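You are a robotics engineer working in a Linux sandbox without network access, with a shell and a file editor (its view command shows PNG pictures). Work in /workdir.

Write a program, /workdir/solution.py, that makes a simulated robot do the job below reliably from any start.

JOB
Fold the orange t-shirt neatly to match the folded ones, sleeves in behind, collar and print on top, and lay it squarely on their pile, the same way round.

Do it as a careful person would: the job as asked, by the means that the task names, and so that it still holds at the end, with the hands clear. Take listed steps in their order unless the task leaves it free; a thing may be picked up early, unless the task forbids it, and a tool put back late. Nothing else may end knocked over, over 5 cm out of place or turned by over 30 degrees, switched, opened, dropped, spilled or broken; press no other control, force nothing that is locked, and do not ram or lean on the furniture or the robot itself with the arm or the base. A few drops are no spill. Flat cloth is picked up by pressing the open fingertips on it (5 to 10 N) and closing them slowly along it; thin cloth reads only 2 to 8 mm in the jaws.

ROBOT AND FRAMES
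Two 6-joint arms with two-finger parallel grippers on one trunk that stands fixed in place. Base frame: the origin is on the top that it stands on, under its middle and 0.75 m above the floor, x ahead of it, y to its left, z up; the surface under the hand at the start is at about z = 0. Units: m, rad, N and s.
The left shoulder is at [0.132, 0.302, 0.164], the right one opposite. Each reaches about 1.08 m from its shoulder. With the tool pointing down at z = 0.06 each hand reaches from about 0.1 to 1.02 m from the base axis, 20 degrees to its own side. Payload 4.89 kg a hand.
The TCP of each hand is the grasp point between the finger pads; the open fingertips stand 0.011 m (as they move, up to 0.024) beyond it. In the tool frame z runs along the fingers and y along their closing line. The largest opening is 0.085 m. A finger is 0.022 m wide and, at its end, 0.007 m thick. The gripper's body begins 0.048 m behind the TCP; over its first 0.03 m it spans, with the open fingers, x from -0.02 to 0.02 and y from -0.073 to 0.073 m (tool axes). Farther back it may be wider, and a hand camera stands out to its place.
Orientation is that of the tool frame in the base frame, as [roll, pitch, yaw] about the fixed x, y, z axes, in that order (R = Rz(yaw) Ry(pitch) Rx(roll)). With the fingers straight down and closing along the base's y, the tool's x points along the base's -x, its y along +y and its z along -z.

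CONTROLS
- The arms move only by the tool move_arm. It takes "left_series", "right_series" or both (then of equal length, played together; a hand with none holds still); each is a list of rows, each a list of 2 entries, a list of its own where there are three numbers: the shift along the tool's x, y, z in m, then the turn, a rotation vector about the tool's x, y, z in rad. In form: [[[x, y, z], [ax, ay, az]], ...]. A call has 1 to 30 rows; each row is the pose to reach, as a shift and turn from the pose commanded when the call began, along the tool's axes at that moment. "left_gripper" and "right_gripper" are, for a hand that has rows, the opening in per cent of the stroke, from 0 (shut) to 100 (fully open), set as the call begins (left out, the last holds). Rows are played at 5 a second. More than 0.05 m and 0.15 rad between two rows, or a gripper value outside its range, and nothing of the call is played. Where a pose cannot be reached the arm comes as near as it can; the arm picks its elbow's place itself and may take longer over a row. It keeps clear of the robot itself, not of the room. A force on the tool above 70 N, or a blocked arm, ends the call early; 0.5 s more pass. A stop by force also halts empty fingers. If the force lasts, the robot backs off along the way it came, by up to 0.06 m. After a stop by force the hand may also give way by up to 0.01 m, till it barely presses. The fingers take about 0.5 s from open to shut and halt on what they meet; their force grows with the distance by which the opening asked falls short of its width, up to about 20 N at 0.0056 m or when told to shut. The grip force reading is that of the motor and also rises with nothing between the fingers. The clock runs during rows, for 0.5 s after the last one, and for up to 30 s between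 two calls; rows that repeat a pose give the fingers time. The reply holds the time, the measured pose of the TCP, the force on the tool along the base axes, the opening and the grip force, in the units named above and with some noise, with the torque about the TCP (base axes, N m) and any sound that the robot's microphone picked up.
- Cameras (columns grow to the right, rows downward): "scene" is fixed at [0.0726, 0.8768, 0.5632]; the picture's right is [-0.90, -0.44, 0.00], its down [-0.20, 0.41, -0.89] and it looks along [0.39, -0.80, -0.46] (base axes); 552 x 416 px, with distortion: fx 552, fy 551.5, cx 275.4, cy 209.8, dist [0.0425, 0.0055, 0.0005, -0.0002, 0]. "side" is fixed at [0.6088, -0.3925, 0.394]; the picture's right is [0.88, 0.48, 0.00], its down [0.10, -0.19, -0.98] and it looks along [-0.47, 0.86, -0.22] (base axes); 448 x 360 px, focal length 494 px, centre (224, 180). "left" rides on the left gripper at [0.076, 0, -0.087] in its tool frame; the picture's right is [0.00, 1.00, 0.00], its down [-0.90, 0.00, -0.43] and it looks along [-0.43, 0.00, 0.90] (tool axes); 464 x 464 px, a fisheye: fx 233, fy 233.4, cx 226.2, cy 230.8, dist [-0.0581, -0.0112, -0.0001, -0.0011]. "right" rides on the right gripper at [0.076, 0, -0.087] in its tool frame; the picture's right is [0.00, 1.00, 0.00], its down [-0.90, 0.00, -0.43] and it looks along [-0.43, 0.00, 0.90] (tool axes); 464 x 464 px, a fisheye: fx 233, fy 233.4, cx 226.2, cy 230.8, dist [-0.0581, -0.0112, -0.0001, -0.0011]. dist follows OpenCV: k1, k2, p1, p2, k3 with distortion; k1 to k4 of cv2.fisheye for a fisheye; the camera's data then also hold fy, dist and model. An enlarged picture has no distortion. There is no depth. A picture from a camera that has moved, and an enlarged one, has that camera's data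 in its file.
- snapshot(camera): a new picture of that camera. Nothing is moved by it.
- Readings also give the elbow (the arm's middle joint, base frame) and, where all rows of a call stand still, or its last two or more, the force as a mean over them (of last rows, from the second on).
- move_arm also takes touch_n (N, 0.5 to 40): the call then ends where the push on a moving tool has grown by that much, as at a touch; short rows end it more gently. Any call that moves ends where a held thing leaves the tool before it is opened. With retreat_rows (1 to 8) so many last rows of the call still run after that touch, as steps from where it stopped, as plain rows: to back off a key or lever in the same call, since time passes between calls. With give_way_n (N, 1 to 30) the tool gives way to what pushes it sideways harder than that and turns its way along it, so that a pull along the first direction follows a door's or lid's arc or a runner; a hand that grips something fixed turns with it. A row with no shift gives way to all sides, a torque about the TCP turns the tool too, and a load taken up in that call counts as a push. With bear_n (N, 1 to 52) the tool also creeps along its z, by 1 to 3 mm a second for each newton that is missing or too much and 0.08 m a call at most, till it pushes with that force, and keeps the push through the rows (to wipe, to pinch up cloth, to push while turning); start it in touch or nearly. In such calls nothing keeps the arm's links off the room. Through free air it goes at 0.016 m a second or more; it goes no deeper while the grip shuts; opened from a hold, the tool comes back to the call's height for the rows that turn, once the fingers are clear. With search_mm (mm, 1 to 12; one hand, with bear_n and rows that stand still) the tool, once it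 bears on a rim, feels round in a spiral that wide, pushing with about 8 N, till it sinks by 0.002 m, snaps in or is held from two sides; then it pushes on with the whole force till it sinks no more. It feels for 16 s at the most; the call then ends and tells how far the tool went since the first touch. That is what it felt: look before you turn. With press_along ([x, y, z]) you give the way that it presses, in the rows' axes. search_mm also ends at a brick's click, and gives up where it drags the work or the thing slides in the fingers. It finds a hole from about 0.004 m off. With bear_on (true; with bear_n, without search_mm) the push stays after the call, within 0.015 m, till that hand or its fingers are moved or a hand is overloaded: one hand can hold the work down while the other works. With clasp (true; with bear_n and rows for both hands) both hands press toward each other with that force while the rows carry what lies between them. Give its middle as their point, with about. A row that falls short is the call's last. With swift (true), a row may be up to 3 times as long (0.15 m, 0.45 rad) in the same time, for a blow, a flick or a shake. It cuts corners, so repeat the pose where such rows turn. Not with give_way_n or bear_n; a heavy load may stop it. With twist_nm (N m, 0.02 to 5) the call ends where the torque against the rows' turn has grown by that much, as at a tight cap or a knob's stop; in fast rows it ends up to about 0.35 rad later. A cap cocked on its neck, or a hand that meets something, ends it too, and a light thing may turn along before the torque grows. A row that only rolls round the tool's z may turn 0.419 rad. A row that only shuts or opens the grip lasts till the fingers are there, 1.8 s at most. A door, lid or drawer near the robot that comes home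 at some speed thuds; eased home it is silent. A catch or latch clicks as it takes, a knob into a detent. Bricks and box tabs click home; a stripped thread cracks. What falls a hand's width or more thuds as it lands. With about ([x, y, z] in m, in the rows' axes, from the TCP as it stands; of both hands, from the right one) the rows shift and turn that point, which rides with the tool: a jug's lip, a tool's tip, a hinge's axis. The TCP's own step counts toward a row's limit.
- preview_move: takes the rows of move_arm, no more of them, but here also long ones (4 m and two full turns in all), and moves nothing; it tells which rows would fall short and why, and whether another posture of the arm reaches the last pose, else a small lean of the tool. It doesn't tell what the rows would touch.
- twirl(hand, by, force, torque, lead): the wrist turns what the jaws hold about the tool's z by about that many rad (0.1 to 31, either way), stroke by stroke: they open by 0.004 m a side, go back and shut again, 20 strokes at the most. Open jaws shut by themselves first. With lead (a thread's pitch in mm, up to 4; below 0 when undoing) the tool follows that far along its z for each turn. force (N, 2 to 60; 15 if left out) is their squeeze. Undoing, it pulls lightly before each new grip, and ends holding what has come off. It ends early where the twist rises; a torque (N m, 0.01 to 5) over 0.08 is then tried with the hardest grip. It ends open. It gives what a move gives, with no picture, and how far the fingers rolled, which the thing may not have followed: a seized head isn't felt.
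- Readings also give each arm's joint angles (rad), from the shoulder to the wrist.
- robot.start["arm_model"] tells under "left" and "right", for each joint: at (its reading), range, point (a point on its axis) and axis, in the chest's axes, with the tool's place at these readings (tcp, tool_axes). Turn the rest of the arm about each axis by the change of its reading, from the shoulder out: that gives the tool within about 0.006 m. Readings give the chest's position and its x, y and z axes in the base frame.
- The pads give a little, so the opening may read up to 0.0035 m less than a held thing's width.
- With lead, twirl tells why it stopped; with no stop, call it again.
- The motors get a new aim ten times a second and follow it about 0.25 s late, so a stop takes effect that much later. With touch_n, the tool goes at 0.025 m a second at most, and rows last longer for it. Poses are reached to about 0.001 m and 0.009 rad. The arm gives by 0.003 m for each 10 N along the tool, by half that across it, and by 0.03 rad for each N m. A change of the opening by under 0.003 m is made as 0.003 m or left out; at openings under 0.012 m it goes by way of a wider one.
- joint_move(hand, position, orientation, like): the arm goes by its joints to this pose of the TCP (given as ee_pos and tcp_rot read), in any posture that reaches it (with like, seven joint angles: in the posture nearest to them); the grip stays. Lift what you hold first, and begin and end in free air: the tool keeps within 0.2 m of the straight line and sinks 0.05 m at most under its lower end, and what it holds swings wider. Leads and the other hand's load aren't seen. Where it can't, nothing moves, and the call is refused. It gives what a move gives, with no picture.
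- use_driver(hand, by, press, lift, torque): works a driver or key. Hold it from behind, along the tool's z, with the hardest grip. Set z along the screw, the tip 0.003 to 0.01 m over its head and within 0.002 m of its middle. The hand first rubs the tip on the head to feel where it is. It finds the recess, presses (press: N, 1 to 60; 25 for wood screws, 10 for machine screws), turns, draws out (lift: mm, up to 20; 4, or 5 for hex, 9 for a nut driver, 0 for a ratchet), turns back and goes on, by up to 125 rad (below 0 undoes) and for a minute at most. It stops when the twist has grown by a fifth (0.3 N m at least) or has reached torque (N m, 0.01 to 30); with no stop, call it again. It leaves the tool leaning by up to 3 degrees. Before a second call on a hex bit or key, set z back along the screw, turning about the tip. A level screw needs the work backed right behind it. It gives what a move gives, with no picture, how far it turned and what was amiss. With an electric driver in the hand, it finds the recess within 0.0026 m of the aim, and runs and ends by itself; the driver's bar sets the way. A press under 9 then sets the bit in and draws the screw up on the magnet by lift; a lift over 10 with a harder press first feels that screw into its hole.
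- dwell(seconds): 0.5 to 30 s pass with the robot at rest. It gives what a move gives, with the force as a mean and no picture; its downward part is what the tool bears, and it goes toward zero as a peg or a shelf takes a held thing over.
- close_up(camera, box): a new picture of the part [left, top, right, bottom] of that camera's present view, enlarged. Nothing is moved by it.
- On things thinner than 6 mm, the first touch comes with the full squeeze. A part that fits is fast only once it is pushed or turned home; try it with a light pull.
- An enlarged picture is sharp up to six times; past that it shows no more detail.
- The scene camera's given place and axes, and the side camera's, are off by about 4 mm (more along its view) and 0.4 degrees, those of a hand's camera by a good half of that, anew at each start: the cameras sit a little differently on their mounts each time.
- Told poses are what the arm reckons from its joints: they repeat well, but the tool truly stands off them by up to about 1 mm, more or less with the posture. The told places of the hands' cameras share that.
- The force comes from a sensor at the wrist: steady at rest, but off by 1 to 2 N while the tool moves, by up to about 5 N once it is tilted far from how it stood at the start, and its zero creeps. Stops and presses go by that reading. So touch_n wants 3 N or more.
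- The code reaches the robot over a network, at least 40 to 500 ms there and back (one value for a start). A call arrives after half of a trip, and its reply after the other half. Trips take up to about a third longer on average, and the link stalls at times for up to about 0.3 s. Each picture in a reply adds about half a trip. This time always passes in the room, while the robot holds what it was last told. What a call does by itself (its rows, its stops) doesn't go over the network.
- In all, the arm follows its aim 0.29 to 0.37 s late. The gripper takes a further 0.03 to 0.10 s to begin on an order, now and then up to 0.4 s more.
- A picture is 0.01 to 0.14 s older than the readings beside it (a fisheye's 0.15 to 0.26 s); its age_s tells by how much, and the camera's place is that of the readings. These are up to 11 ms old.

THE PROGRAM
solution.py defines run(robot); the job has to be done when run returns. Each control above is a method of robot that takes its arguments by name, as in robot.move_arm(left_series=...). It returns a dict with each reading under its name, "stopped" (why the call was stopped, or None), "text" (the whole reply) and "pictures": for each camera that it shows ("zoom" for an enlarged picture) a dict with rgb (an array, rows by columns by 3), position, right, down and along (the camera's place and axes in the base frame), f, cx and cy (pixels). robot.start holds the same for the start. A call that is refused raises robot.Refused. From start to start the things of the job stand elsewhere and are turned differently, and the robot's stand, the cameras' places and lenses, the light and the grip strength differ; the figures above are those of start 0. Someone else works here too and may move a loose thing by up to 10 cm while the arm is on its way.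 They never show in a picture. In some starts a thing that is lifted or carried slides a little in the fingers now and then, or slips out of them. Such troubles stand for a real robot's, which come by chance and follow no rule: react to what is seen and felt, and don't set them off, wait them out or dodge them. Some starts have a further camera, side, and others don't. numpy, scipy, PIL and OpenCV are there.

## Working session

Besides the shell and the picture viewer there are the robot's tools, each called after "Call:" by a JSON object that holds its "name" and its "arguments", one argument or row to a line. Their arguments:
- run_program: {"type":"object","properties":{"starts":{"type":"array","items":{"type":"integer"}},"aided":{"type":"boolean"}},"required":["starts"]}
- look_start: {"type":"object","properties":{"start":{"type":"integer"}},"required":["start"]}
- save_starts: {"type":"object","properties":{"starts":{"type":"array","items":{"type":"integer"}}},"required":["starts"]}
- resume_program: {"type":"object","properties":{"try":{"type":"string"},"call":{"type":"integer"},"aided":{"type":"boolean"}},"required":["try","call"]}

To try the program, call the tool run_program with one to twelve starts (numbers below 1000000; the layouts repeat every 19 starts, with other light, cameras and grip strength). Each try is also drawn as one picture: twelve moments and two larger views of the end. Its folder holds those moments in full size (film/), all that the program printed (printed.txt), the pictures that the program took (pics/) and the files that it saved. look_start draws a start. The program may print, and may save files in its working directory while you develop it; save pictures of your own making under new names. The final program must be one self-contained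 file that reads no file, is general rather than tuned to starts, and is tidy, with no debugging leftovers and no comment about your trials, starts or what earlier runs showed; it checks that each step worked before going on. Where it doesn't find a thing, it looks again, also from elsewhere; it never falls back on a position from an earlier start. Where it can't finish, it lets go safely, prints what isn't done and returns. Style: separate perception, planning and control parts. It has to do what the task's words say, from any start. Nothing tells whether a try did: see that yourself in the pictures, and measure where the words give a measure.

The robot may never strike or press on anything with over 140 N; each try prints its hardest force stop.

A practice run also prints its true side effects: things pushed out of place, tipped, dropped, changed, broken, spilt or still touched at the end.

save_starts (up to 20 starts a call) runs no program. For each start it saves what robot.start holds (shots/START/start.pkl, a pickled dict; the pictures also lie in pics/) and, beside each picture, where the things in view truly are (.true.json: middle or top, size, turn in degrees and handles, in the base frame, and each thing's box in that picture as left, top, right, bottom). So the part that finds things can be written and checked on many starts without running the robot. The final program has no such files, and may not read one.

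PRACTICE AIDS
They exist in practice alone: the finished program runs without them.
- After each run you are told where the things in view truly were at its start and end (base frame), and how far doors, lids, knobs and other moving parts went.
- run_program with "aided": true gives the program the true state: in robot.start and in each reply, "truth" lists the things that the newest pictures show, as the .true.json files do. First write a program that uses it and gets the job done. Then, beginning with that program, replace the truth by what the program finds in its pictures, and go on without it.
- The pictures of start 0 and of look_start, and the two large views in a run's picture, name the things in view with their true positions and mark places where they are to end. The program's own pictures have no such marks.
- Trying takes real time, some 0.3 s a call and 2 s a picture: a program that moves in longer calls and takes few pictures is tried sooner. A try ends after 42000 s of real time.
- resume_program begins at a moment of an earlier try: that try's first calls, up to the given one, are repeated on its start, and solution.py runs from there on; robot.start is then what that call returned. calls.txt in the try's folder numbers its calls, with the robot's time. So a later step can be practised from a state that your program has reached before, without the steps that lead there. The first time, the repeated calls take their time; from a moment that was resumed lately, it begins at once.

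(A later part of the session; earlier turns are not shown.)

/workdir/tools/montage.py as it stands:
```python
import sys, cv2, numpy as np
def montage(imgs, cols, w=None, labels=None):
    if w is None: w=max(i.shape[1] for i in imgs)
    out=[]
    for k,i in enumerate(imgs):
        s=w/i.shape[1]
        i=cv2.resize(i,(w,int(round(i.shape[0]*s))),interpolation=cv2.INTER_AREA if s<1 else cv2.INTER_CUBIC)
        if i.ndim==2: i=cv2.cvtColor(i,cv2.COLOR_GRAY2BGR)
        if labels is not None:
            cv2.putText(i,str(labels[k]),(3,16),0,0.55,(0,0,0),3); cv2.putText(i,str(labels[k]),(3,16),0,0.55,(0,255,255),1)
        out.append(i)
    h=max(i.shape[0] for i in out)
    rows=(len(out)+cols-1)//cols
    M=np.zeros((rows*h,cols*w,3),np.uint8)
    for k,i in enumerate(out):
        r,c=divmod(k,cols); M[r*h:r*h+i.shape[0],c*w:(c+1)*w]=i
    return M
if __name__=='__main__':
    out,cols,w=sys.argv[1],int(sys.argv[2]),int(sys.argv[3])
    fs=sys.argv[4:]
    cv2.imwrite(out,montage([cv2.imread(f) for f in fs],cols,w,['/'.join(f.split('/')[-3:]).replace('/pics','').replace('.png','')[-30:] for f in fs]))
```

```bash
cd /workdir; cat dev/lib.py; cat dev/t1.py; ls runs
```

```text
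import numpy as np, cv2, time, sys, os, json
from scipy.spatial.transform import Rotation as Rot, Slerp
sys.path.insert(0,'/workdir/tools')
from cam import *
from montage import montage
DOWN=np.diag([-1.,1,-1])
def Rz(a): return Rot.from_euler('z',a,degrees=True).as_matrix()
def Ry(a): return Rot.from_euler('y',a,degrees=True).as_matrix()
def Rx(a): return Rot.from_euler('x',a,degrees=True).as_matrix()
def down(yaw=0,pitch=0,roll=0):
    "yaw: heading of the camera's forward tilt; pitch>0 tips the fingers toward that heading"
    return Rz(yaw)@Ry(-pitch)@Rx(roll)@DOWN
def ang(A,B): return np.linalg.norm(Rot.from_matrix(A.T@B).as_rotvec())
class Bot:
    def __init__(s,robot):
        s.r=robot; s.last=robot.start; s.p={}; s.R={}; s.n=0; s.sync(); s.truth=robot.start.get('truth')
    def meas(s,h): return np.array(s.last[h+'_ee_pos']),Rot.from_euler('xyz',s.last[h+'_tcp_rot']).as_matrix()
    def sync(s,hs=('left','right')):
        for h in hs: s.p[h],s.R[h]=s.meas(h)
    def call(s,name,**k):
        t=time.time(); r=getattr(s.r,name)(**k); s.n+=1
        if 'left_ee_pos' in r: s.last=r
        if r.get('truth') is not None: s.truth=r['truth']
        s.dt=time.time()-t
        return r
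    def shirt(s):
        for t in s.truth or []:
            if t['name']=='orange t-shirt': return t
    def rows(s,h,poses):
        return [[(s.R[h].T@(p-s.p[h])).tolist(),Rot.from_matrix(s.R[h].T@R).as_rotvec().tolist()] for p,R in poses]
    def play(s,paths,grip=None,verbose=True,**k):
        n=len(next(iter(paths.values())))
        for i in range(0,n,30):
            a=dict(k)
            for h,P in paths.items():
                a[h+'_series']=s.rows(h,P[i:i+30])
                if grip and h in grip and i==0: a[h+'_gripper']=grip[h]
            r=s.call('move_arm',**a)
            for h,P in paths.items():
                s.p[h],s.R[h]=P[i:i+30][-1]
                p,R=s.meas(h)
                if r['stopped'] or 'bear_n' in k or np.linalg.norm(p-s.p[h])>0.008 or ang(R,s.R[h])>0.05: s.sync([h])
            if verbose:
                extra=[l for l in r['text'].split('\n') if not any(l.startswith(x) for x in('t:','left_','right_','chest')) and 'joints allow' not in l]
                print('#%d t=%.1f (%.0fs)'%(s.n,r['t'],s.dt),*['%s %s o=%.4f F=%s'%(h[0],r[h+'_ee_pos'],r[h+'_opening'],r[h+'_force']) for h in paths],r['stopped'] or '',*extra)
            if r['stopped']: break
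        return r
    def path(s,left=None,right=None,v=0.2,w=0.7,hold=0):
        "waypoint lists (p,R) or p"
        W={h:x for h,x in(('left',left),('right',right)) if x is not None}
        cur={h:(s.p[h],s.R[h]) for h in W}; out={h:[] for h in W}
        for j in range(len(next(iter(W.values())))):
            nxt={}
            for h in W:
                x=W[h][j]
                nxt[h]=(np.array(x[0],float),x[1]) if len(x)==2 else (np.array(x,float),cur[h][1])
            n=max(1,*[int(np.ceil(max(np.linalg.norm(nxt[h][0]-cur[h][0])/(v*0.2),ang(cur[h][1],nxt[h][1])/(w*0.2)))) for h in W])
            for h in W:
                rv=Rot.from_matrix(cur[h][1].T@nxt[h][1]).as_rotvec()
                for i in range(1,n+1): out[h].append((cur[h][0]+(nxt[h][0]-cur[h][0])*i/n,cur[h][1]@Rot.from_rotvec(rv*i/n).as_matrix()))
            cur=nxt
        for h in W: out[h]+=[out[h][-1]]*hold
        return out
    def go(s,left=None,right=None,v=0.2,w=0.7,hold=0,grip=None,**k):
        return s.play(s.path(left,right,v,w,hold),grip,**k)
    def grip(s,n=3,**g):
        k={x:g.pop(x) for x in list(g) if x not in('left','right')}
        return s.play({h:[(s.p[h],s.R[h])]*n for h in g},g,**k)
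    def snap(s,c):
        return s.call('snapshot',camera=c)['pictures'][c]
    def zoom(s,c,box):
        return s.call('close_up',camera=c,box=[int(x) for x in box])['pictures']['zoom']
    def show(s,*cs,name='a',w=560,cols=None):
        ps=[s.snap(c) if isinstance(c,str) else c for c in cs]
        ims=[(p['rgb'] if isinstance(p,dict) else p)[:,:,::-1].copy() for p in ps]
        cv2.imwrite('/workdir/viz/%s.png'%name,montage(ims,cols or min(3,len(ims)),w))
        return ps
def box_for(cam,P,rad):
    "square picture box around a ball"
    U,_=project(cam,np.array(P,float)); d=np.linalg.norm(np.array(P)-cam['position']); r=rad/d*cam['f']
    h,w=cam['rgb'].shape[:2]
    return [max(0,U[0]-r),max(0,U[1]-r),min(w,U[0]+r),min(h,U[1]+r)]
def handcam(b,h):
    c0=b.r.start['pictures'][h]; p0=np.array(b.r.start[h+'_ee_pos']); R0=Rot.from_euler('xyz',b.r.start[h+'_tcp_rot']).as_matrix()
    p,R=b.meas(h); c=dict(c0); M=R@R0.T
    c['position']=p+M@(c0['position']-p0)
    for k in('right','down','along'): c[k]=M@c0[k]
    return c
def tr(b):
    s=b.shirt()
    if s: print('  TRUTH c',s['centre'],'own',s['own_corners'],'neck',s['neck'],'open',s['lies_open'],'top',s['top_z'])
    return s
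def ext(o): return 0.024-0.057*(1-np.sqrt(1-((o/2-0.005)/0.057)**2))
def pinch(b,T,o=0.045,z0=0.0,above=0.07):
    "T: hand -> (x,y,yaw)"
    b.go(**{h:[((t[0],t[1],z0+above),down(t[2]))] for h,t in T.items()},grip={h:o/0.085*100 for h in T},v=0.24)
    b.go(**{h:[(t[0],t[1],z0+ext(o)+0.0005)] for h,t in T.items()},v=0.1)
    b.grip(n=1,**{h:0 for h in T})
def which(robot):
    import pickle
    for i in range(19):
        s=pickle.load(open('/workdir/shots/%d/start.pkl'%i,'rb'))
        if np.allclose(s['left_ee_pos'],robot.start['left_ee_pos'],atol=2e-3) and np.allclose(s['right_ee_pos'],robot.start['right_ee_pos'],atol=2e-3): return i
def u2(a): return np.array([np.cos(np.radians(a)),np.sin(np.radians(a))])
def startno(): return int(os.getcwd().split('start')[-1].split('_')[0])
def pinch2(b,T,o=0.045,force=6,z0=0.0,above=0.06,near=0.010,n=3,mode=0):
    "T: hand -> (x,y,yaw)"
    b.go(**{h:[((t[0],t[1],z0+above),down(t[2])),((t[0],t[1],z0+ext(o)+near),down(t[2]))] for h,t in T.items()},grip={h:o/0.085*100 for h in T},v=0.24)
    if mode==0:
        b.play({h:[(b.p[h],b.R[h])]*n for h in T},bear_n=force)
        b.play({h:[(b.p[h],b.R[h])]*1 for h in T},{h:0 for h in T},bear_n=force)
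    elif mode==1:
        b.play({h:[(b.p[h],b.R[h])]*n for h in T},bear_n=force)
        b.play({h:[(b.p[h]+[0,0,0.0015*i],b.R[h]) for i in (1,2,3)] for h in T},{h:0 for h in T})
    else:
        b.play({h:[(b.p[h]+[0,0,0.001*i],b.R[h]) for i in (1,2,3)] for h in T},{h:0 for h in T})
import contextlib, functools
def logged(f):
    @functools.wraps(f)
    def g(robot):
        t=time.time()
        with open('log.txt','w',buffering=1) as o, contextlib.redirect_stdout(o):
            print(time.ctime()); f(robot)
        print('%.0f s real'%(time.time()-t))
    return g
def grab(b,T,o=0.04,force=6,z0=0.0,above=0.06,pre=None):
    "T: hand -> (x,y,R)"
    b.go(**{h:[((t[0],t[1],z0+above),t[2]),((t[0],t[1],z0+ext(o)+0.004),t[2])] for h,t in T.items()},grip={h:o/0.085*100 for h in T},v=0.24)
    b.play({h:[(b.p[h],b.R[h])]*3 for h in T},bear_n=force)
    b.play({h:[(b.p[h],b.R[h])]*1 for h in T},{h:0 for h in T},bear_n=force)
def arc(p0,p1,h,R0,R1,n):
    out=[]; rv=Rot.from_matrix(R0.T@R1).as_rotvec(); p0=np.array(p0,float); p1=np.array(p1,float)
    for i in range(1,n+1):
        a=np.pi*i/n; s=(1-np.cos(a))/2
        out.append((p0+(p1-p0)*s+[0,0,h*np.sin(a)],R0@Rot.from_rotvec(rv*i/n).as_matrix()))
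    return out
def grab2(b,T,o=0.035,z0=0.0,above=0.08,lift=0.002):
    "T: hand -> (x,y,R); plain position control"
    z=z0+ext(o)+0.002
    b.go(**{h:[((t[0],t[1],z0+above),t[2]),((t[0],t[1],z+0.008),t[2]),((t[0],t[1],z),t[2])] for h,t in T.items()},grip={h:o/0.085*100 for h in T},v=0.24)
    b.play({h:[(b.p[h]+[0,0,lift],b.R[h])] for h in T},{h:0 for h in T})
def ortho(pics,B,z=0.004):
    acc=0;w=0
    for p in pics:
        im,ok=top(p,*B,z=z); acc=acc+im*1.0;w=w+ok
    return grid((acc/np.maximum(w,1)[...,None]).astype(np.uint8)[:,:,::-1],*B,step=0.05)
def orange(rgb):
    f=cv2.GaussianBlur(rgb.astype(np.float32),(0,0),1)+4
    return (f[...,0]/f[...,1]>1.45)&(f[...,0]/f[...,2]>1.6)
def blob(pic,B,z=0.004,near=None):
    "points of the orange blob nearest to a place"
    im,ok=top(pic,*B,z=z); m=(orange(im)&ok).astype(np.uint8)
    m=cv2.morphologyEx(m,cv2.MORPH_OPEN,np.ones((5,5)))
    cs=[c[:,0] for c in cv2.findContours(m,cv2.RETR_EXTERNAL,cv2.CHAIN_APPROX_NONE)[0] if cv2.contourArea(c)*B[4]**2>0.008]
    cs=[np.stack([B[1]-c[:,1]*B[4],B[3]-c[:,0]*B[4]],1) for c in cs]
    return min(cs,key=lambda c:np.linalg.norm(c.mean(0)-near))
def rect(c,hint):
    (x,y),(w,h),a=cv2.minAreaRect((c*1000).astype(np.float32))
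    a=a+90*np.round((hint-a)/90); u=u2(a); v=u2(a+90)
    return np.array([x,y])/1000,a,np.ptp(c@u),np.ptp(c@v)
def savefig(name,pic,B,z=0.004): cv2.imwrite('o_%s.png'%name,ortho([pic],B,z))
import sys,pickle,glob,time
sys.path.insert(0,'/workdir/tools')
from montage import montage
for f in sorted(glob.glob('/workdir/src/[01]_*.py')): exec(open(f).read())
def posefrom(pic):
    ax=np.array([pic['right'],pic['down'],pic['along']]).T@np.linalg.inv(np.array([[0,1,0],[-0.903,0,-0.43],[-0.43,0,0.903]]).T)
    p=pic['position']-ax@CAMERA_PLACE; up=-ax[:,2]; l=np.arccos(min(1,up[2]))*up[:2]/max(length(up[:2]),1e-9)
    M=Rotation.from_rotvec([-l[1],l[0],0]).as_matrix().T@ax@FINGERS_DOWN
    return np.array([*p,np.arctan2(M[1,0],M[0,0]),*l])
def survey(i):
    s=pickle.load(open(glob.glob('/workdir/runs/01[56]_start%d/survey.pkl'%i)[0],'rb'))
    L=arm_balls('left',posefrom(s['left']),0.085)[0]
    def V(k,z): return View(s[k],[L,arm_balls('right',posefrom(s['right' if k=='left' else k]),0.085)[0]],z)
    return s,V
def show(view,marks=(),masks=()):
    im=view.rgb[:,:,::-1].astype(np.uint8).copy(); im[~view.seen]=im[~view.seen]//2+np.uint8([60,0,0])
    for m,c in masks: cv2.drawContours(im,cv2.findContours(m.astype(np.uint8),cv2.RETR_LIST,cv2.CHAIN_APPROX_NONE)[0],-1,c,1)
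    for P,c in marks:
        for p in np.atleast_2d(P): cv2.circle(im,tuple(int(round(v)) for v in (p-MAP_CORNER)/CELL),2,c,-1)
    return im.transpose(1,0,2)[::-1,::-1].copy()
if __name__=='__main__':
  ims=[];out={}
  for i in range(19):
    s,V=survey(i); t=time.time(); views=[V(k,0) for k in('left','right','back')]; t1=time.time()
    T=find_table(views); t2=time.time()
    v=V('pile',PILE_LEVEL); C=find_cloths(v,T); P=[p for p in map(fit_packet,C) if p]
    tr=[t for t in s['truth3'] if 'folded' in t['name'] or 'pile' in t['name']]
    hv=V('right',0.03); H=[c for c in find_cloths(hv,T,P[0] if P else None)]
    cl=find_clutter(views,T,[c for w in views for c in find_cloths(w,T)])
    print(i,[(round(np.degrees(heading(n)),1),round(d,3),w) for n,d,w in T.edges],[(p.frame.origin.round(3),round(np.degrees(p.frame.angle),1),p.size.round(3)) for p in P],len(H),'%.1f %.1f'%(t1-t,t2-t1))
    out[i]=(T.edges,P[0].frame.origin,P[0].frame.angle,P[0].size,cl,H[0].centre) if P else None
    ims+=[show(views[1],[],[(T.inside(MAP)>0,(0,255,0)),(cl,(255,0,255))])]
  pickle.dump(out,open('/workdir/dev/rooms.pkl','wb'))
  cv2.imwrite('/workdir/viz/a.png',montage(ims,5,340))
002_start4
003_start4
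004_start0
005_start0
005_start17
005_start4
006_start0
007_start0
007_start12
007_start16
007_start5
008_start0
008_start12
008_start13
008_start16
008_start19
008_start24
008_start31
008_start32
008_start35
008_start38
008_start43
008_start5
009_start38
010_start38
011_start38
012_start38
013_start38
014_start38
015_start0
015_start1
015_start2
015_start3
015_start4
015_start5
015_start6
015_start7
015_start8
015_start9
016_start10
016_start11
016_start12
016_start13
016_start14
016_start15
016_start16
016_start17
016_start18
017_start0
```

```bash
cd /workdir; cat dev/e11.py; echo ------; cat dev/e14.py; echo -----; cat dev/survey.py; ls runs/008_start38 runs/009_start38 runs/010_start38 runs/011_start38 runs/012_start38 runs/013_start38 runs/014_start38
```

```text
import sys
sys.path.insert(0,'/workdir/dev')
from lib import *
@logged
def run(robot):
    b=Bot(robot); D=down(0); B=(0.10,0.66,-0.14,0.32,0.001)
    def look(name,x=0.42):
        b.go(left=[b.p['left']+[0,0,0.1],((0.45,0.38,0.25),D)],right=[b.p['right']+[0,0,0.1],((x,0.06,0.33),D)],v=0.24)
        b.grip(n=1,right=100)
        p=b.snap('right'); tr(b); savefig(name,p,B); b.snap('side'); return p
    b.go(right=[((0.27,-0.17,0.33),D)],v=0.24); p=b.snap('right'); PB=(-0.05,0.32,-0.4,-0.03,0.001); savefig('pile',p,PB,0.04)
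    pc,pa,pl,pw=rect(blob(p,PB,0.04,(0.13,-0.2)),-20); print('pile',pc,pa,pl,pw)
    b.go(left=[((0.25,0.28,0.2),down(0,-12))],right=[(0.42,0.1,0.25)],v=0.24)
    T={'right':(0.485,0.262,D),'left':(0.185,0.215,down(0,-12))}; line=0.168
    grab2(b,T); b.snap('side')
    b.play({h:arc(b.p[h],(t[0],2*line-t[1],0.036),0.8*(t[1]-line),t[2],t[2]@Rx(-25),10) for h,t in T.items()}); b.snap('side')
    b.grip(n=1,left=35,right=35)
    b.go(left=[b.p['left']+[0,-0.02,0.04],b.p['left']+[0.03,0.0,0.1],(0.35,0.3,0.2)],right=[b.p['right']+[0,-0.02,0.04],b.p['right']+[0,-0.05,0.1],(0.45,0.05,0.2)],v=0.24)
    p=look('f2'); c=blob(p,B,0.006,(0.4,0.08)); cc,a,l,w=rect(c,0); print(cc,a,l,w)
    u,v=u2(a),u2(a+90); hem=(c@u).min(); mid=cc@v
    T={}
    for h,s in(('left',1),('right',-1)):
        y=mid+s*(w/2-0.018); e=(c@u)[abs(c@v-y)<0.004].max()
        T[h]=(*((e-0.008)*u+y*v),down(a-90*s))
    b.go(**{h:[((t[0],t[1],0.15),t[2])] for h,t in T.items()},v=0.24,w=0.74)
    grab2(b,T,o=0.04,z0=0.003); b.snap('left'); b.snap('right'); b.snap('side')
    P={}
    for h,t in T.items():
        q=np.array(t[:2]); q=q+u*(hem+0.002-q@u)
        P[h]=arc(b.p[h],(*q,0.045),0.17,t[2],Rz(a)@Ry(-30)@Rz(-a)@t[2],18)
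    b.play(P); b.snap('side'); b.snap('left'); b.snap('right')
    b.grip(n=1,left=40,right=40)
    b.go(**{h:[b.p[h]+[-0.015,0,0.015],b.p[h]+[-0.02,0,0.06],(b.p[h]+[0.08,0,0.14],T[h][2])] for h in T},v=0.24)
    p=look('f3',0.36); c=blob(p,B,0.015,(0.3,0.08)); cc,a,l,w=rect(c,180); print(cc,a,l,w)
    u,v=u2(a),u2(a+90); e=(c@u)[abs(c@v-cc@v)<0.01].max(); g=(e-0.008)*u+(cc@v)*v; Lg=e-0.008-(c@u).min()
    Rg=down(a-90)
    b.go(right=[((*g,0.15),Rg)],v=0.24,w=0.74,grip={'right':60})
    b.go(right=[(*g,0.05)],v=0.24); b.go(right=[(*g,0.015)],v=0.05,touch_n=6); b.snap('right'); b.snap('side')
    b.play({'right':[(b.p['right'],Rg)]},{'right':0},bear_n=6); b.snap('right'); b.snap('side')
    b.go(right=[(*(g-0.05*u),0.12),(*(g-0.16*u),0.24),(*(g-0.18*u),0.34)],v=0.2,hold=2); b.snap('side'); b.snap('right'); b.snap('scene'); tr(b)
------
import sys
sys.path.insert(0,'/workdir/dev')
from lib import *
from arm import clear
def plan():
    pc,pa=np.array([0.114,-0.225]),-20.5; u=u2(pa); L=0.195
    f=pc-0.112*u+0.02*u; end=f+L*u
    T=np.array([0.365-L,0.088]); h=-2.; out=[]
    def seg(l,turn):
        nonlocal T,h
        n=int(np.ceil((abs(l)+abs(np.radians(turn))*L*0.8)/0.036))
        for i in range(n):
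            h+=turn/n/2; T=T+u2(h)*l/n; h+=turn/n/2; out.append((T+L*u2(h),h))
    seg(0.08,-33); seg(0.318,0); seg(0.108*np.radians(165.5),-165.5)
    n1=len(out); p=out[-1][0]; n=int(np.linalg.norm(p-f)/0.028)
    for i in range(1,n+1): out.append((p+(f-p)*i/n,h))
    W=[]
    for i,(p,h) in enumerate(out):
        d=(p-f)@u if i>n1-4 else 1
        z=np.interp(d,[0,0.04,0.12,0.24,0.33],[0.085,0.105,0.12,0.115,0.075]); z=min(z,0.03+0.02*(i+1))
        W.append((np.array([*p,z]),down(h+90)))
    return W,u,n1
@logged
def run(robot):
    b=Bot(robot); W,u,n1=plan()
    g=np.array([0.373-0.008,0.084]); Rg=down(88)
    b.go(right=[((*g,0.15),Rg),(*g,0.04)],v=0.24,w=0.74,grip={'right':60})
    b.go(right=[(*g,0.015)],v=0.05,touch_n=6)
    b.play({'right':[(b.p['right'],Rg)]},{'right':0},bear_n=6)
    b.play({'right':W[:5]}); b.snap('side')
    b.play({'right':W[5:12]}); b.snap('side')
    b.play({'right':W[12:n1]}); b.snap('right'); tr(b); print(b.last['right_joint angles'])
    b.go(left=[((0.4,0.1,0.25),down(70,-40))],v=0.24); b.snap('left')
    b.play({'right':W[n1:-5]}); b.snap('left');  b.play({'right':W[-5:]}); b.snap('left'); b.snap('right'); tr(b)
    b.grip(n=1,right=50)
    b.go(right=[b.p['right']+[*(-0.01*u),0.04],(0.02,-0.17,0.25),(0.27,-0.17,0.33)],v=0.24)
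    b.go(right=[((0.2,-0.2,0.33),down(-90))],v=0.24)
    b.grip(n=1,right=100); p=b.snap('right'); PB=(-0.05,0.32,-0.4,-0.03,0.001); savefig('pile',p,PB,0.06); b.snap('left'); tr(b)
if __name__=='__main__':
    for w in plan()[0][::2]: print(np.round(w[0],3),clear({'right':w}),np.degrees(np.arctan2(-w[1][1,0],-w[1][0,0])).round())
-----
import sys,pickle
sys.path.insert(0,'/workdir/dev')
from lib import *
from arm import *
V1={'left':((0.36,0.36,0.42),down(0)),'right':((0.30,0.04,0.42),down(0))}
V2=((0.10,-0.16,0.46),down(0,-15))
@logged
def run(robot):
    b=Bot(robot); out={}
    b.go(**{h:[w] for h,w in V1.items()},v=0.24)
    for h in V1: out[h]=b.snap(h)
    out['truth1']=b.truth
    b.go(right=[((0.22,-0.12,0.45),down(0,-5)),V2],v=0.24); p=out['back']=b.snap('right'); out['truth2']=b.truth
    B=(-0.42,0.32,-0.36,0.12,0.002); im,ok=top(p,*B,z=0.04); f=cv2.GaussianBlur(im.astype(np.float32),(0,0),1)+4
    m=((f[...,0]/f[...,1]>1.45)&(f[...,0]>120)&ok).astype(np.float32); m=cv2.GaussianBlur(m,(0,0),30); r,c=np.unravel_index(m.argmax(),m.shape)
    pc=np.array([B[1]-r*B[4],B[3]-c*B[4]]); print(pc)
    w=((-0.04,-0.14,0.30),down(-10,-28)) if pc[0]<-0.1 else ((0.25,-0.16,0.33),down(0))
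    b.go(right=[w],v=0.24); out['pile']=b.snap('right'); out['truth3']=b.truth; out['start']=dict(robot.start)
    pickle.dump(out,open('survey.pkl','wb'))
if __name__=='__main__':
    n=u2(-45)
    print(clear(V1),[wallgap(h,*V1[h],n,0.53) for h in V1])
    for w in(((0.22,-0.12,0.45),down(0,-5)),V2,((-0.04,-0.14,0.30),down(-10,-28)),((0.25,-0.16,0.33),down(0))): print(clear({'right':w,'left':V1['left']}),wallgap('right',*w,n,0.53))
    for i in range(19):
        s=pickle.load(open('shots/%d/start.pkl'%i,'rb'))
        if i not in (0,5,12,13,16): print(i,wallgap('right',s['right_ee_pos'],down(0),n,0.53))
runs/008_start38:
calls.txt
film
film.png
pics
printed.txt
solution.py

runs/009_start38:
calls.txt
film
film.png
log.txt
pics
printed.txt
solution.py

runs/010_start38:
calls.txt
film
film.png
log.txt
o_f1.png
o_f2.png
pics
printed.txt
solution.py

runs/011_start38:
calls.txt
film
film.png
log.txt
o_f2.png
o_f3.png
o_pile.png
pics
printed.txt
solution.py

runs/012_start38:
calls.txt
film
film.png
log.txt
o_pile.png
pics
printed.txt
solution.py

runs/013_start38:
calls.txt
film
film.png
log.txt
o_pile.png
pics
printed.txt
solution.py

runs/014_start38:
calls.txt
film
film.png
log.txt
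o_pile.png
pics
printed.txt
solution.py
```

View /workdir/viz/a.png

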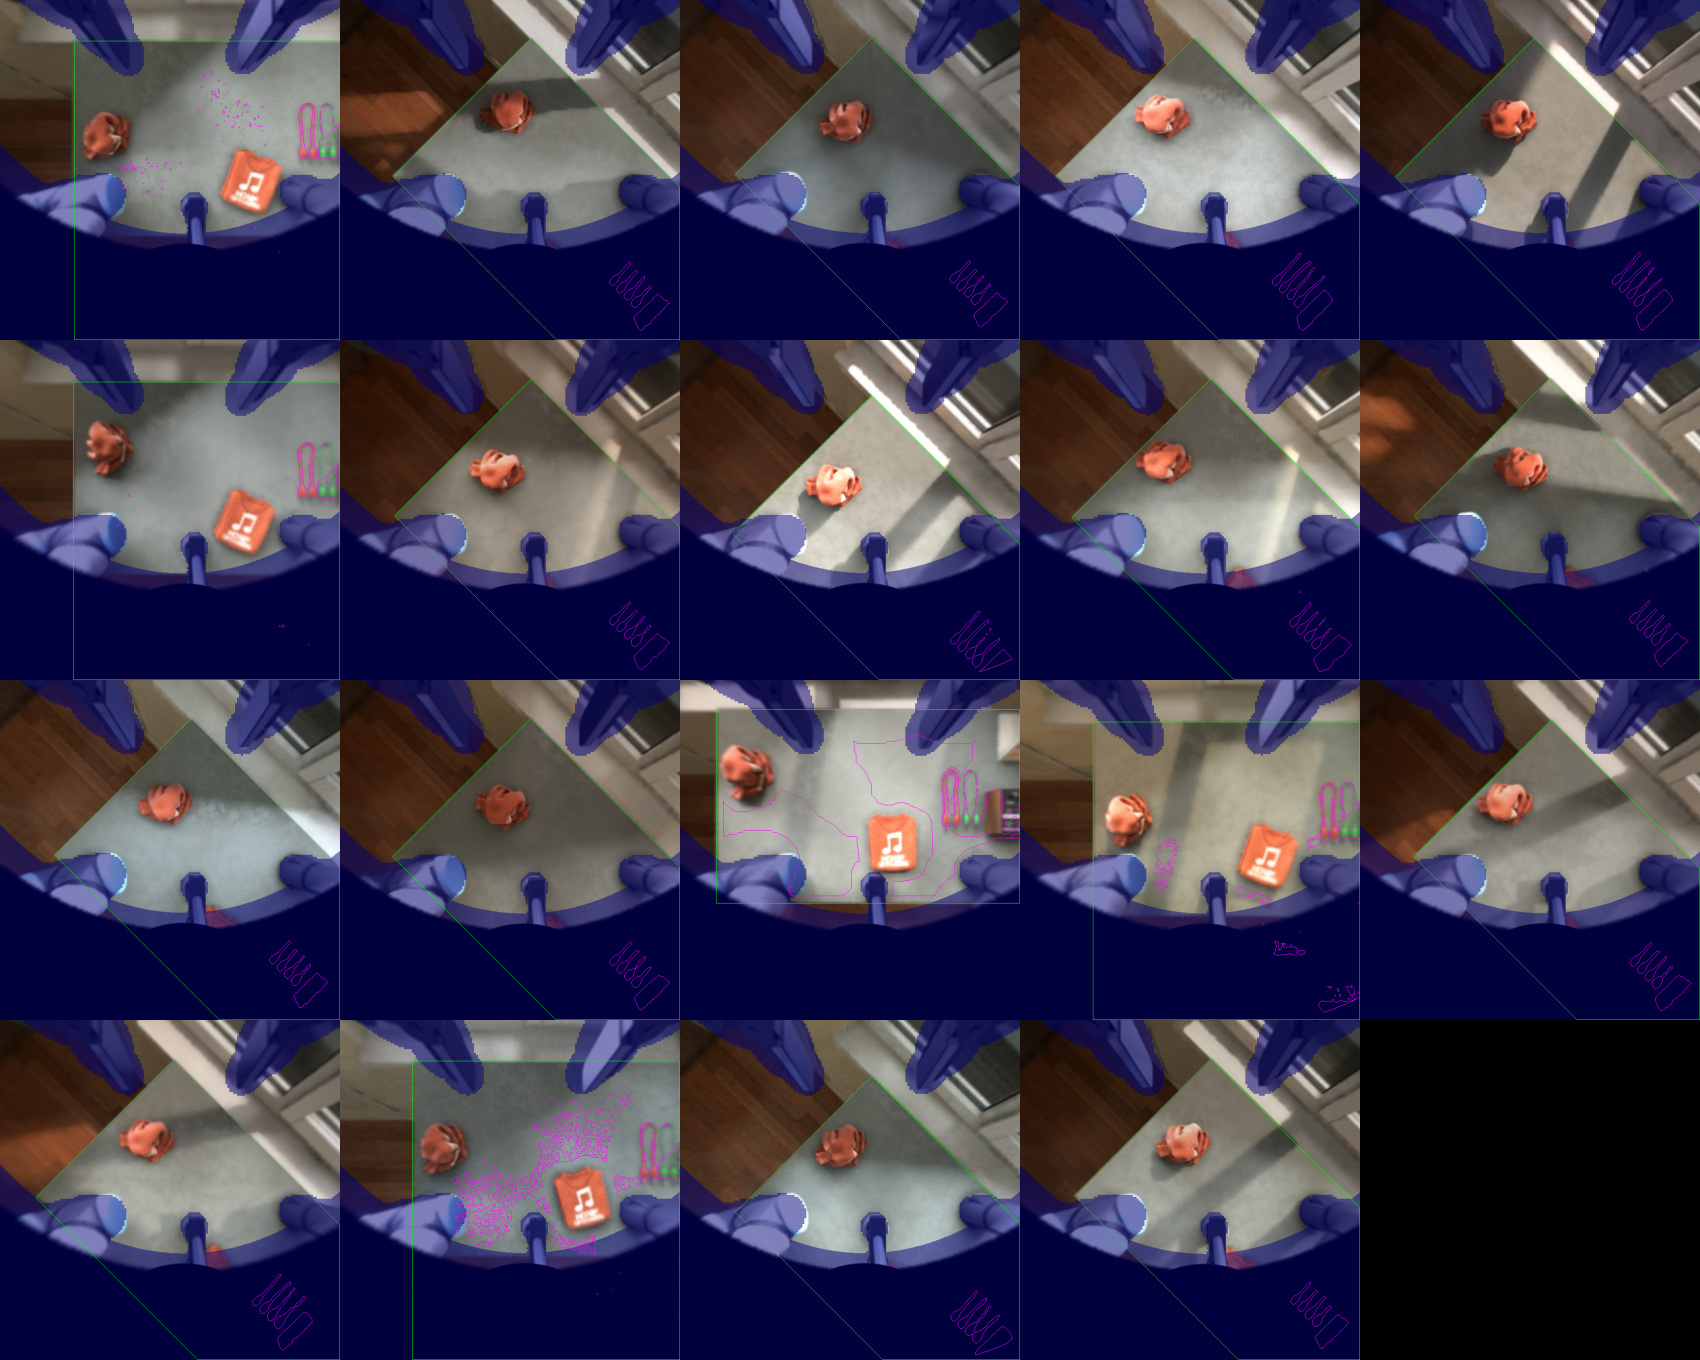

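View /workdir/start0/pics/000_scene.png

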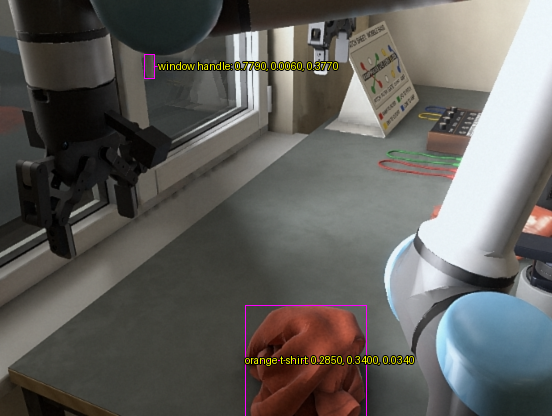

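```bash
cd /workdir; cat runs/008_start38/solution.py; echo -------; cat runs/009_start38/solution.py; echo ------; cat runs/010_start38/solution.py; cat runs/010_start38/log.txt | cut -c1-220
```

```text
import sys
sys.path.insert(0,'/workdir/dev')
from lib import *
V={0:(-90,0,0.085),19:(-105,1,0.085),38:(-75,2,0.085),5:(-90,1,0.075),24:(-105,0,0.095),43:(-120,2,0.075),12:(-90,2,0.095),31:(-60,0,0.085),13:(-105,2,0.085),32:(-90,0,0.065),16:(-75,1,0.085),35:(-120,0,0.085)}
def run(robot):
    print(time.ctime())
    b=Bot(robot); s=tr(b); c=np.array(s['centre']); rel,mode,zg=V[startno()]
    d=np.array(s['neck'])-c; nd=np.degrees(np.arctan2(d[1],d[0]))%360
    drag=nd+rel      # world direction, at the grasp, that is to become the drag direction
    y0=drag-90 if startno()%2==0 else drag-45; y1=y0-drag   # drag toward +x
    b.go(left=[((c[0],c[1],0.2),down(y0)),((c[0],c[1],zg),down(y0))],right=[((0.4,-0.25,0.35),down(0))]*2,v=0.24)
    b.play({'left':[(b.p['left']+[0,0,0.0005*i],b.R['left']) for i in (1,2,3,4)]},{'left':0})
    b.go(left=[((c[0],c[1],0.2),down(y0)),((0.28,0.2,0.36),down(y1)),((0.27,0.18,0.29),down(y1)),((0.55,0.18,0.06),down(y1))],v=0.24)
    b.go(left=[(0.55,0.18,0.062),(0.55,0.18,0.064),(0.55,0.18,0.2),((0.42,0.18,0.3),down(0))],grip={'left':100},v=0.24)
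    b.snap('left'); s=tr(b)
    A,B=np.array(s['own_corners'][2]),np.array(s['own_corners'][3])
    if A[1]<B[1]: A,B=B,A
    m=np.array(s['centre']); 
    def inw(P): v=(m-P)[:2]; return P[:2]+0.018*v/np.linalg.norm(v)
    a,bb=inw(A),inw(B)
    if np.linalg.norm(a-bb)<0.13: print('too near'); return
    b.go(left=[((a[0],a[1],0.15),down(-90))],right=[((bb[0],bb[1],0.15),down(90))],v=0.24)
    b.snap('left'); b.snap('right')
    pinch2(b,{'left':(*a,-90),'right':(*bb,90)},o=0.05,mode=mode,near=0.006 if mode==2 else 0.012)
    b.go(left=[(a[0],a[1]+0.02,0.15),(0.33,0.33,0.5)],right=[(bb[0],bb[1]-0.02,0.15),(0.33,0.0,0.5)],v=0.24)
    tr(b); b.snap('scene')
    for i in range(8):
        r=b.go(left=[b.p['left']+[0,0.0125,0]],right=[b.p['right']-[0,0.0125,0]],v=0.24)
        if r['right_force'][1]-r['left_force'][1]>4: break
    s=tr(b); b.snap('scene'); b.snap('left'); b.snap('right')
    yl,yr=b.p['left'][1]-0.005,b.p['right'][1]+0.005
    b.go(left=[(0.22,yl,0.5),(0.22,yl,0.42),(0.60,yl,0.05),(0.63,yl,0.03)],right=[(0.22,yr,0.5),(0.22,yr,0.42),(0.60,yr,0.05),(0.63,yr,0.03)],v=0.24)
    tr(b)
    b.go(left=[(0.63,yl,0.032),(0.63,yl,0.034),(0.63,yl,0.15),((0.5,0.5,0.35),down(0))],right=[(0.63,yr,0.032),(0.63,yr,0.034),(0.63,yr,0.15),((0.47,0.16,0.4),down(0))],grip={'left':70,'right':70},v=0.24)
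    b.grip(n=1,right=100)
    b.snap('right'); b.zoom('right',[76,20,376,320]); tr(b)
    print(time.ctime())
-------
import sys
sys.path.insert(0,'/workdir/dev')
from lib import *
@logged
def run(robot):
    b=Bot(robot); b.snap('right'); s=tr(b)
    H=sorted(s['own_corners'][:2],key=lambda p:-p[1]); hl,hr=np.array(H)
    grab(b,{'left':(hl[0]+0.008,hl[1]-0.018,down(0)),'right':(hr[0]+0.008,hr[1]+0.018,down(0))},above=0.12)
    b.snap('left'); b.snap('right')
    w=np.linalg.norm(hl-hr)/2-0.018; yc=0.08
    def both(pts,**k): return b.go(left=[(x,yc+w,z) for x,z in pts],right=[(x,yc-w,z) for x,z in pts],v=0.24,**k)
    both([(0.40,0.12),(0.50,0.42),(0.56,0.54)],hold=2); b.snap('scene'); b.snap('side'); b.snap('right'); tr(b)
    both([(0.60,0.50),(0.58,0.44),(0.22,0.06),(0.18,0.032)]); tr(b)
    b.go(left=[(0.16,yc+w,0.035),(0.15,yc+w,0.08),(0.2,yc+w,0.2),(0.35,0.42,0.3)],right=[(0.16,yc-w,0.035),(0.15,yc-w,0.08),(0.2,yc-w,0.2),(0.40,yc,0.38)],grip={'left':45,'right':45},v=0.24)
    b.grip(n=1,right=100)
    b.snap('right'); tr(b)
    b.go(right=[((0.5,yc,0.33),down(0,-15))],v=0.24)
    b.zoom('right',[126,100,326,300]);b.zoom('right',[200,80,370,250]);b.zoom('right',[80,80,250,250])
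    b.go(right=[((0.4,yc,0.38),down(0))],v=0.24)
------
import sys
sys.path.insert(0,'/workdir/dev')
from lib import *
@logged
def run(robot):
    b=Bot(robot); D=down(0)
    b.go(left=[b.p['left']+[0.005,0,0.1],(0.45,0.3,0.2)],right=[b.p['right'],(0.25,-0.1,0.2)],v=0.24)
    def look(name):
        b.go(left=[b.p['left']+[0,0,0.1],((0.45,0.38,0.25),D)],right=[b.p['right']+[0,0,0.1],((0.42,0.06,0.33),D)],grip={'left':60,'right':60},v=0.24)
        b.grip(n=1,right=100)
        p=b.snap('right'); tr(b); cv2.imwrite('o_%s.png'%name,ortho([p],(0.12,0.68,-0.18,0.34,0.001))); b.snap('side')
    def fold(T,line,sg,o=0.035):
        grab2(b,{h:(*t,D) for h,t in T.items()},o=o); b.snap('left'); b.snap('right'); b.snap('side'); tr(b)
        P={}
        for h,t in T.items():
            r=abs(t[1]-line)
            P[h]=arc(b.p[h],(t[0],line+sg*r,0.034),0.8*r,D,D,10)
        b.play(P); b.snap('side'); b.snap('left'); b.snap('right'); tr(b)
        b.grip(n=1,left=35,right=35)
    fold({'left':(0.485,-0.112),'right':(0.185,-0.062)},-0.014,1)
    look('f1')
    b.go(left=[(0.47,0.27,0.2)],right=[(0.22,0.18,0.2)],v=0.24)
    s=tr(b); h=max(s['own_corners'][:2],key=lambda p:p[1]); dy=h[1]-0.225
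    fold({'left':(0.485,0.26+dy),'right':(h[0]+0.012,h[1]-0.01)},0.17+dy,-1)
    look('f2')
Mon Dec 28 07:27:04 2026
#1 t=66.3 (4s) l [0.4508, 0.2994, 0.1998] o=0.0388 F=[-0.5, -0.4, 0.5] r [0.2506, -0.1007, 0.2009] o=0.0848 F=[0.4, -0.1, 0.5] 
#2 t=69.1 (10s) l [0.4835, -0.1138, 0.025] o=0.0348 F=[-1.0, -0.8, 3.7] r [0.1865, -0.0632, 0.0255] o=0.0352 F=[-0.3, 0.3, 2.5] 
#3 t=70.1 (14s) l [0.4842, -0.1132, 0.0265] o=0.0048 F=[0.3, 0.0, 1.3] r [0.1859, -0.0633, 0.0278] o=0.0032 F=[0.2, 0.3, 0.8] 
  TRUTH c [0.4, 0.077, 0.004] own [[0.172, -0.063, 0.004], [0.175, 0.221, 0.002], [0.485, 0.224, 0.001], [0.493, -0.114, 0.008]] neck [0.595, 0.09, 0.002] open 0.9 top 0.026
#7 t=73.0 (39s) l [0.4842, 0.0831, 0.0338] o=0.0040 F=[-0.8, -0.9, 2.0] r [0.1855, 0.0328, 0.0349] o=0.0032 F=[-0.3, -0.1, 1.3] 
  TRUTH c [0.399, 0.104, 0.006] own [[0.172, 0.033, 0.011], [0.175, 0.221, 0.002], [0.485, 0.224, 0.001], [0.493, 0.082, 0.015]] neck [0.594, 0.087, 0.002] open 0.69 top 0.036
#11 t=74.3 (17s) l [0.4841, 0.0831, 0.0339] o=0.0300 F=[-0.6, -0.2, 1.1] r [0.1855, 0.0326, 0.0349] o=0.0304 F=[-0.3, 0.1, 0.7] 
#12 t=77.0 (22s) l [0.4497, 0.3792, 0.2499] o=0.0512 F=[0.3, 0.1, 0.1] r [0.421, 0.06, 0.3307] o=0.0512 F=[0.0, -0.5, 0.1] 
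#13 t=78.3 (2s) r [0.4209, 0.06, 0.3302] o=0.0852 F=[-0.2, 0.0, 0.2] 
  TRUTH c [0.399, 0.104, 0.006] own [[0.175, 0.046, 0.018], [0.175, 0.221, 0.002], [0.485, 0.224, 0.001], [0.486, 0.088, 0.015]] neck [0.594, 0.087, 0.002] open 0.71 top 0.028
#16 t=80.6 (3s) l [0.4697, 0.2688, 0.1994] o=0.0512 F=[-0.6, -0.2, 0.3] r [0.2196, 0.1793, 0.1998] o=0.0852 F=[0.2, 0.0, 0.3] 
  TRUTH c [0.399, 0.104, 0.006] own [[0.175, 0.046, 0.018], [0.175, 0.221, 0.002], [0.485, 0.224, 0.001], [0.486, 0.088, 0.015]] neck [0.594, 0.087, 0.002] open 0.71 top 0.028
#17 t=81.8 (3s) l [0.482, 0.2575, 0.1034] o=0.0352 F=[-0.6, -0.1, 0.5] r [0.1976, 0.2003, 0.1172] o=0.0356 F=[0.4, -0.2, 0.5]  left hand out of reach, approached as far as the arm can: row 3 (row 3: the arm would meet th
#18 t=83.3 (3s) l [0.4821, 0.2577, 0.1056] o=0.0000 F=[-0.4, 0.0, 0.3] r [0.1975, 0.2, 0.1194] o=0.0000 F=[0.2, 0.0, 0.3] 
  TRUTH c [0.399, 0.104, 0.006] own [[0.175, 0.046, 0.018], [0.175, 0.221, 0.002], [0.485, 0.224, 0.001], [0.486, 0.088, 0.015]] neck [0.594, 0.087, 0.002] open 0.71 top 0.028
#22 t=86.2 (10s) l [0.484, 0.0762, 0.0338] o=0.0000 F=[0.0, 0.0, 1.4] r [0.1874, 0.1208, 0.0345] o=0.0000 F=[0.4, -0.1, 0.5] 
  TRUTH c [0.399, 0.104, 0.006] own [[0.175, 0.046, 0.018], [0.175, 0.221, 0.002], [0.485, 0.224, 0.001], [0.486, 0.089, 0.015]] neck [0.594, 0.087, 0.002] open 0.71 top 0.027
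#26 t=87.7 (18s) l [0.484, 0.0765, 0.034] o=0.0300 F=[0.1, 0.0, 1.3] r [0.187, 0.1212, 0.0344] o=0.0300 F=[0.1, 0.2, 0.7] 
#27 t=90.4 (19s) l [0.4498, 0.3803, 0.2499] o=0.0508 F=[-0.3, -0.4, 0.0] r [0.4195, 0.06, 0.331] o=0.0508 F=[-0.7, -0.3, 0.0] 
#28 t=91.9 (2s) r [0.4196, 0.0599, 0.331] o=0.0848 F=[0.0, -0.1, 0.0] 
  TRUTH c [0.399, 0.104, 0.006] own [[0.175, 0.046, 0.018], [0.175, 0.221, 0.002], [0.485, 0.224, 0.001], [0.482, 0.089, 0.009]] neck [0.594, 0.087, 0.002] open 0.71 top 0.027
```

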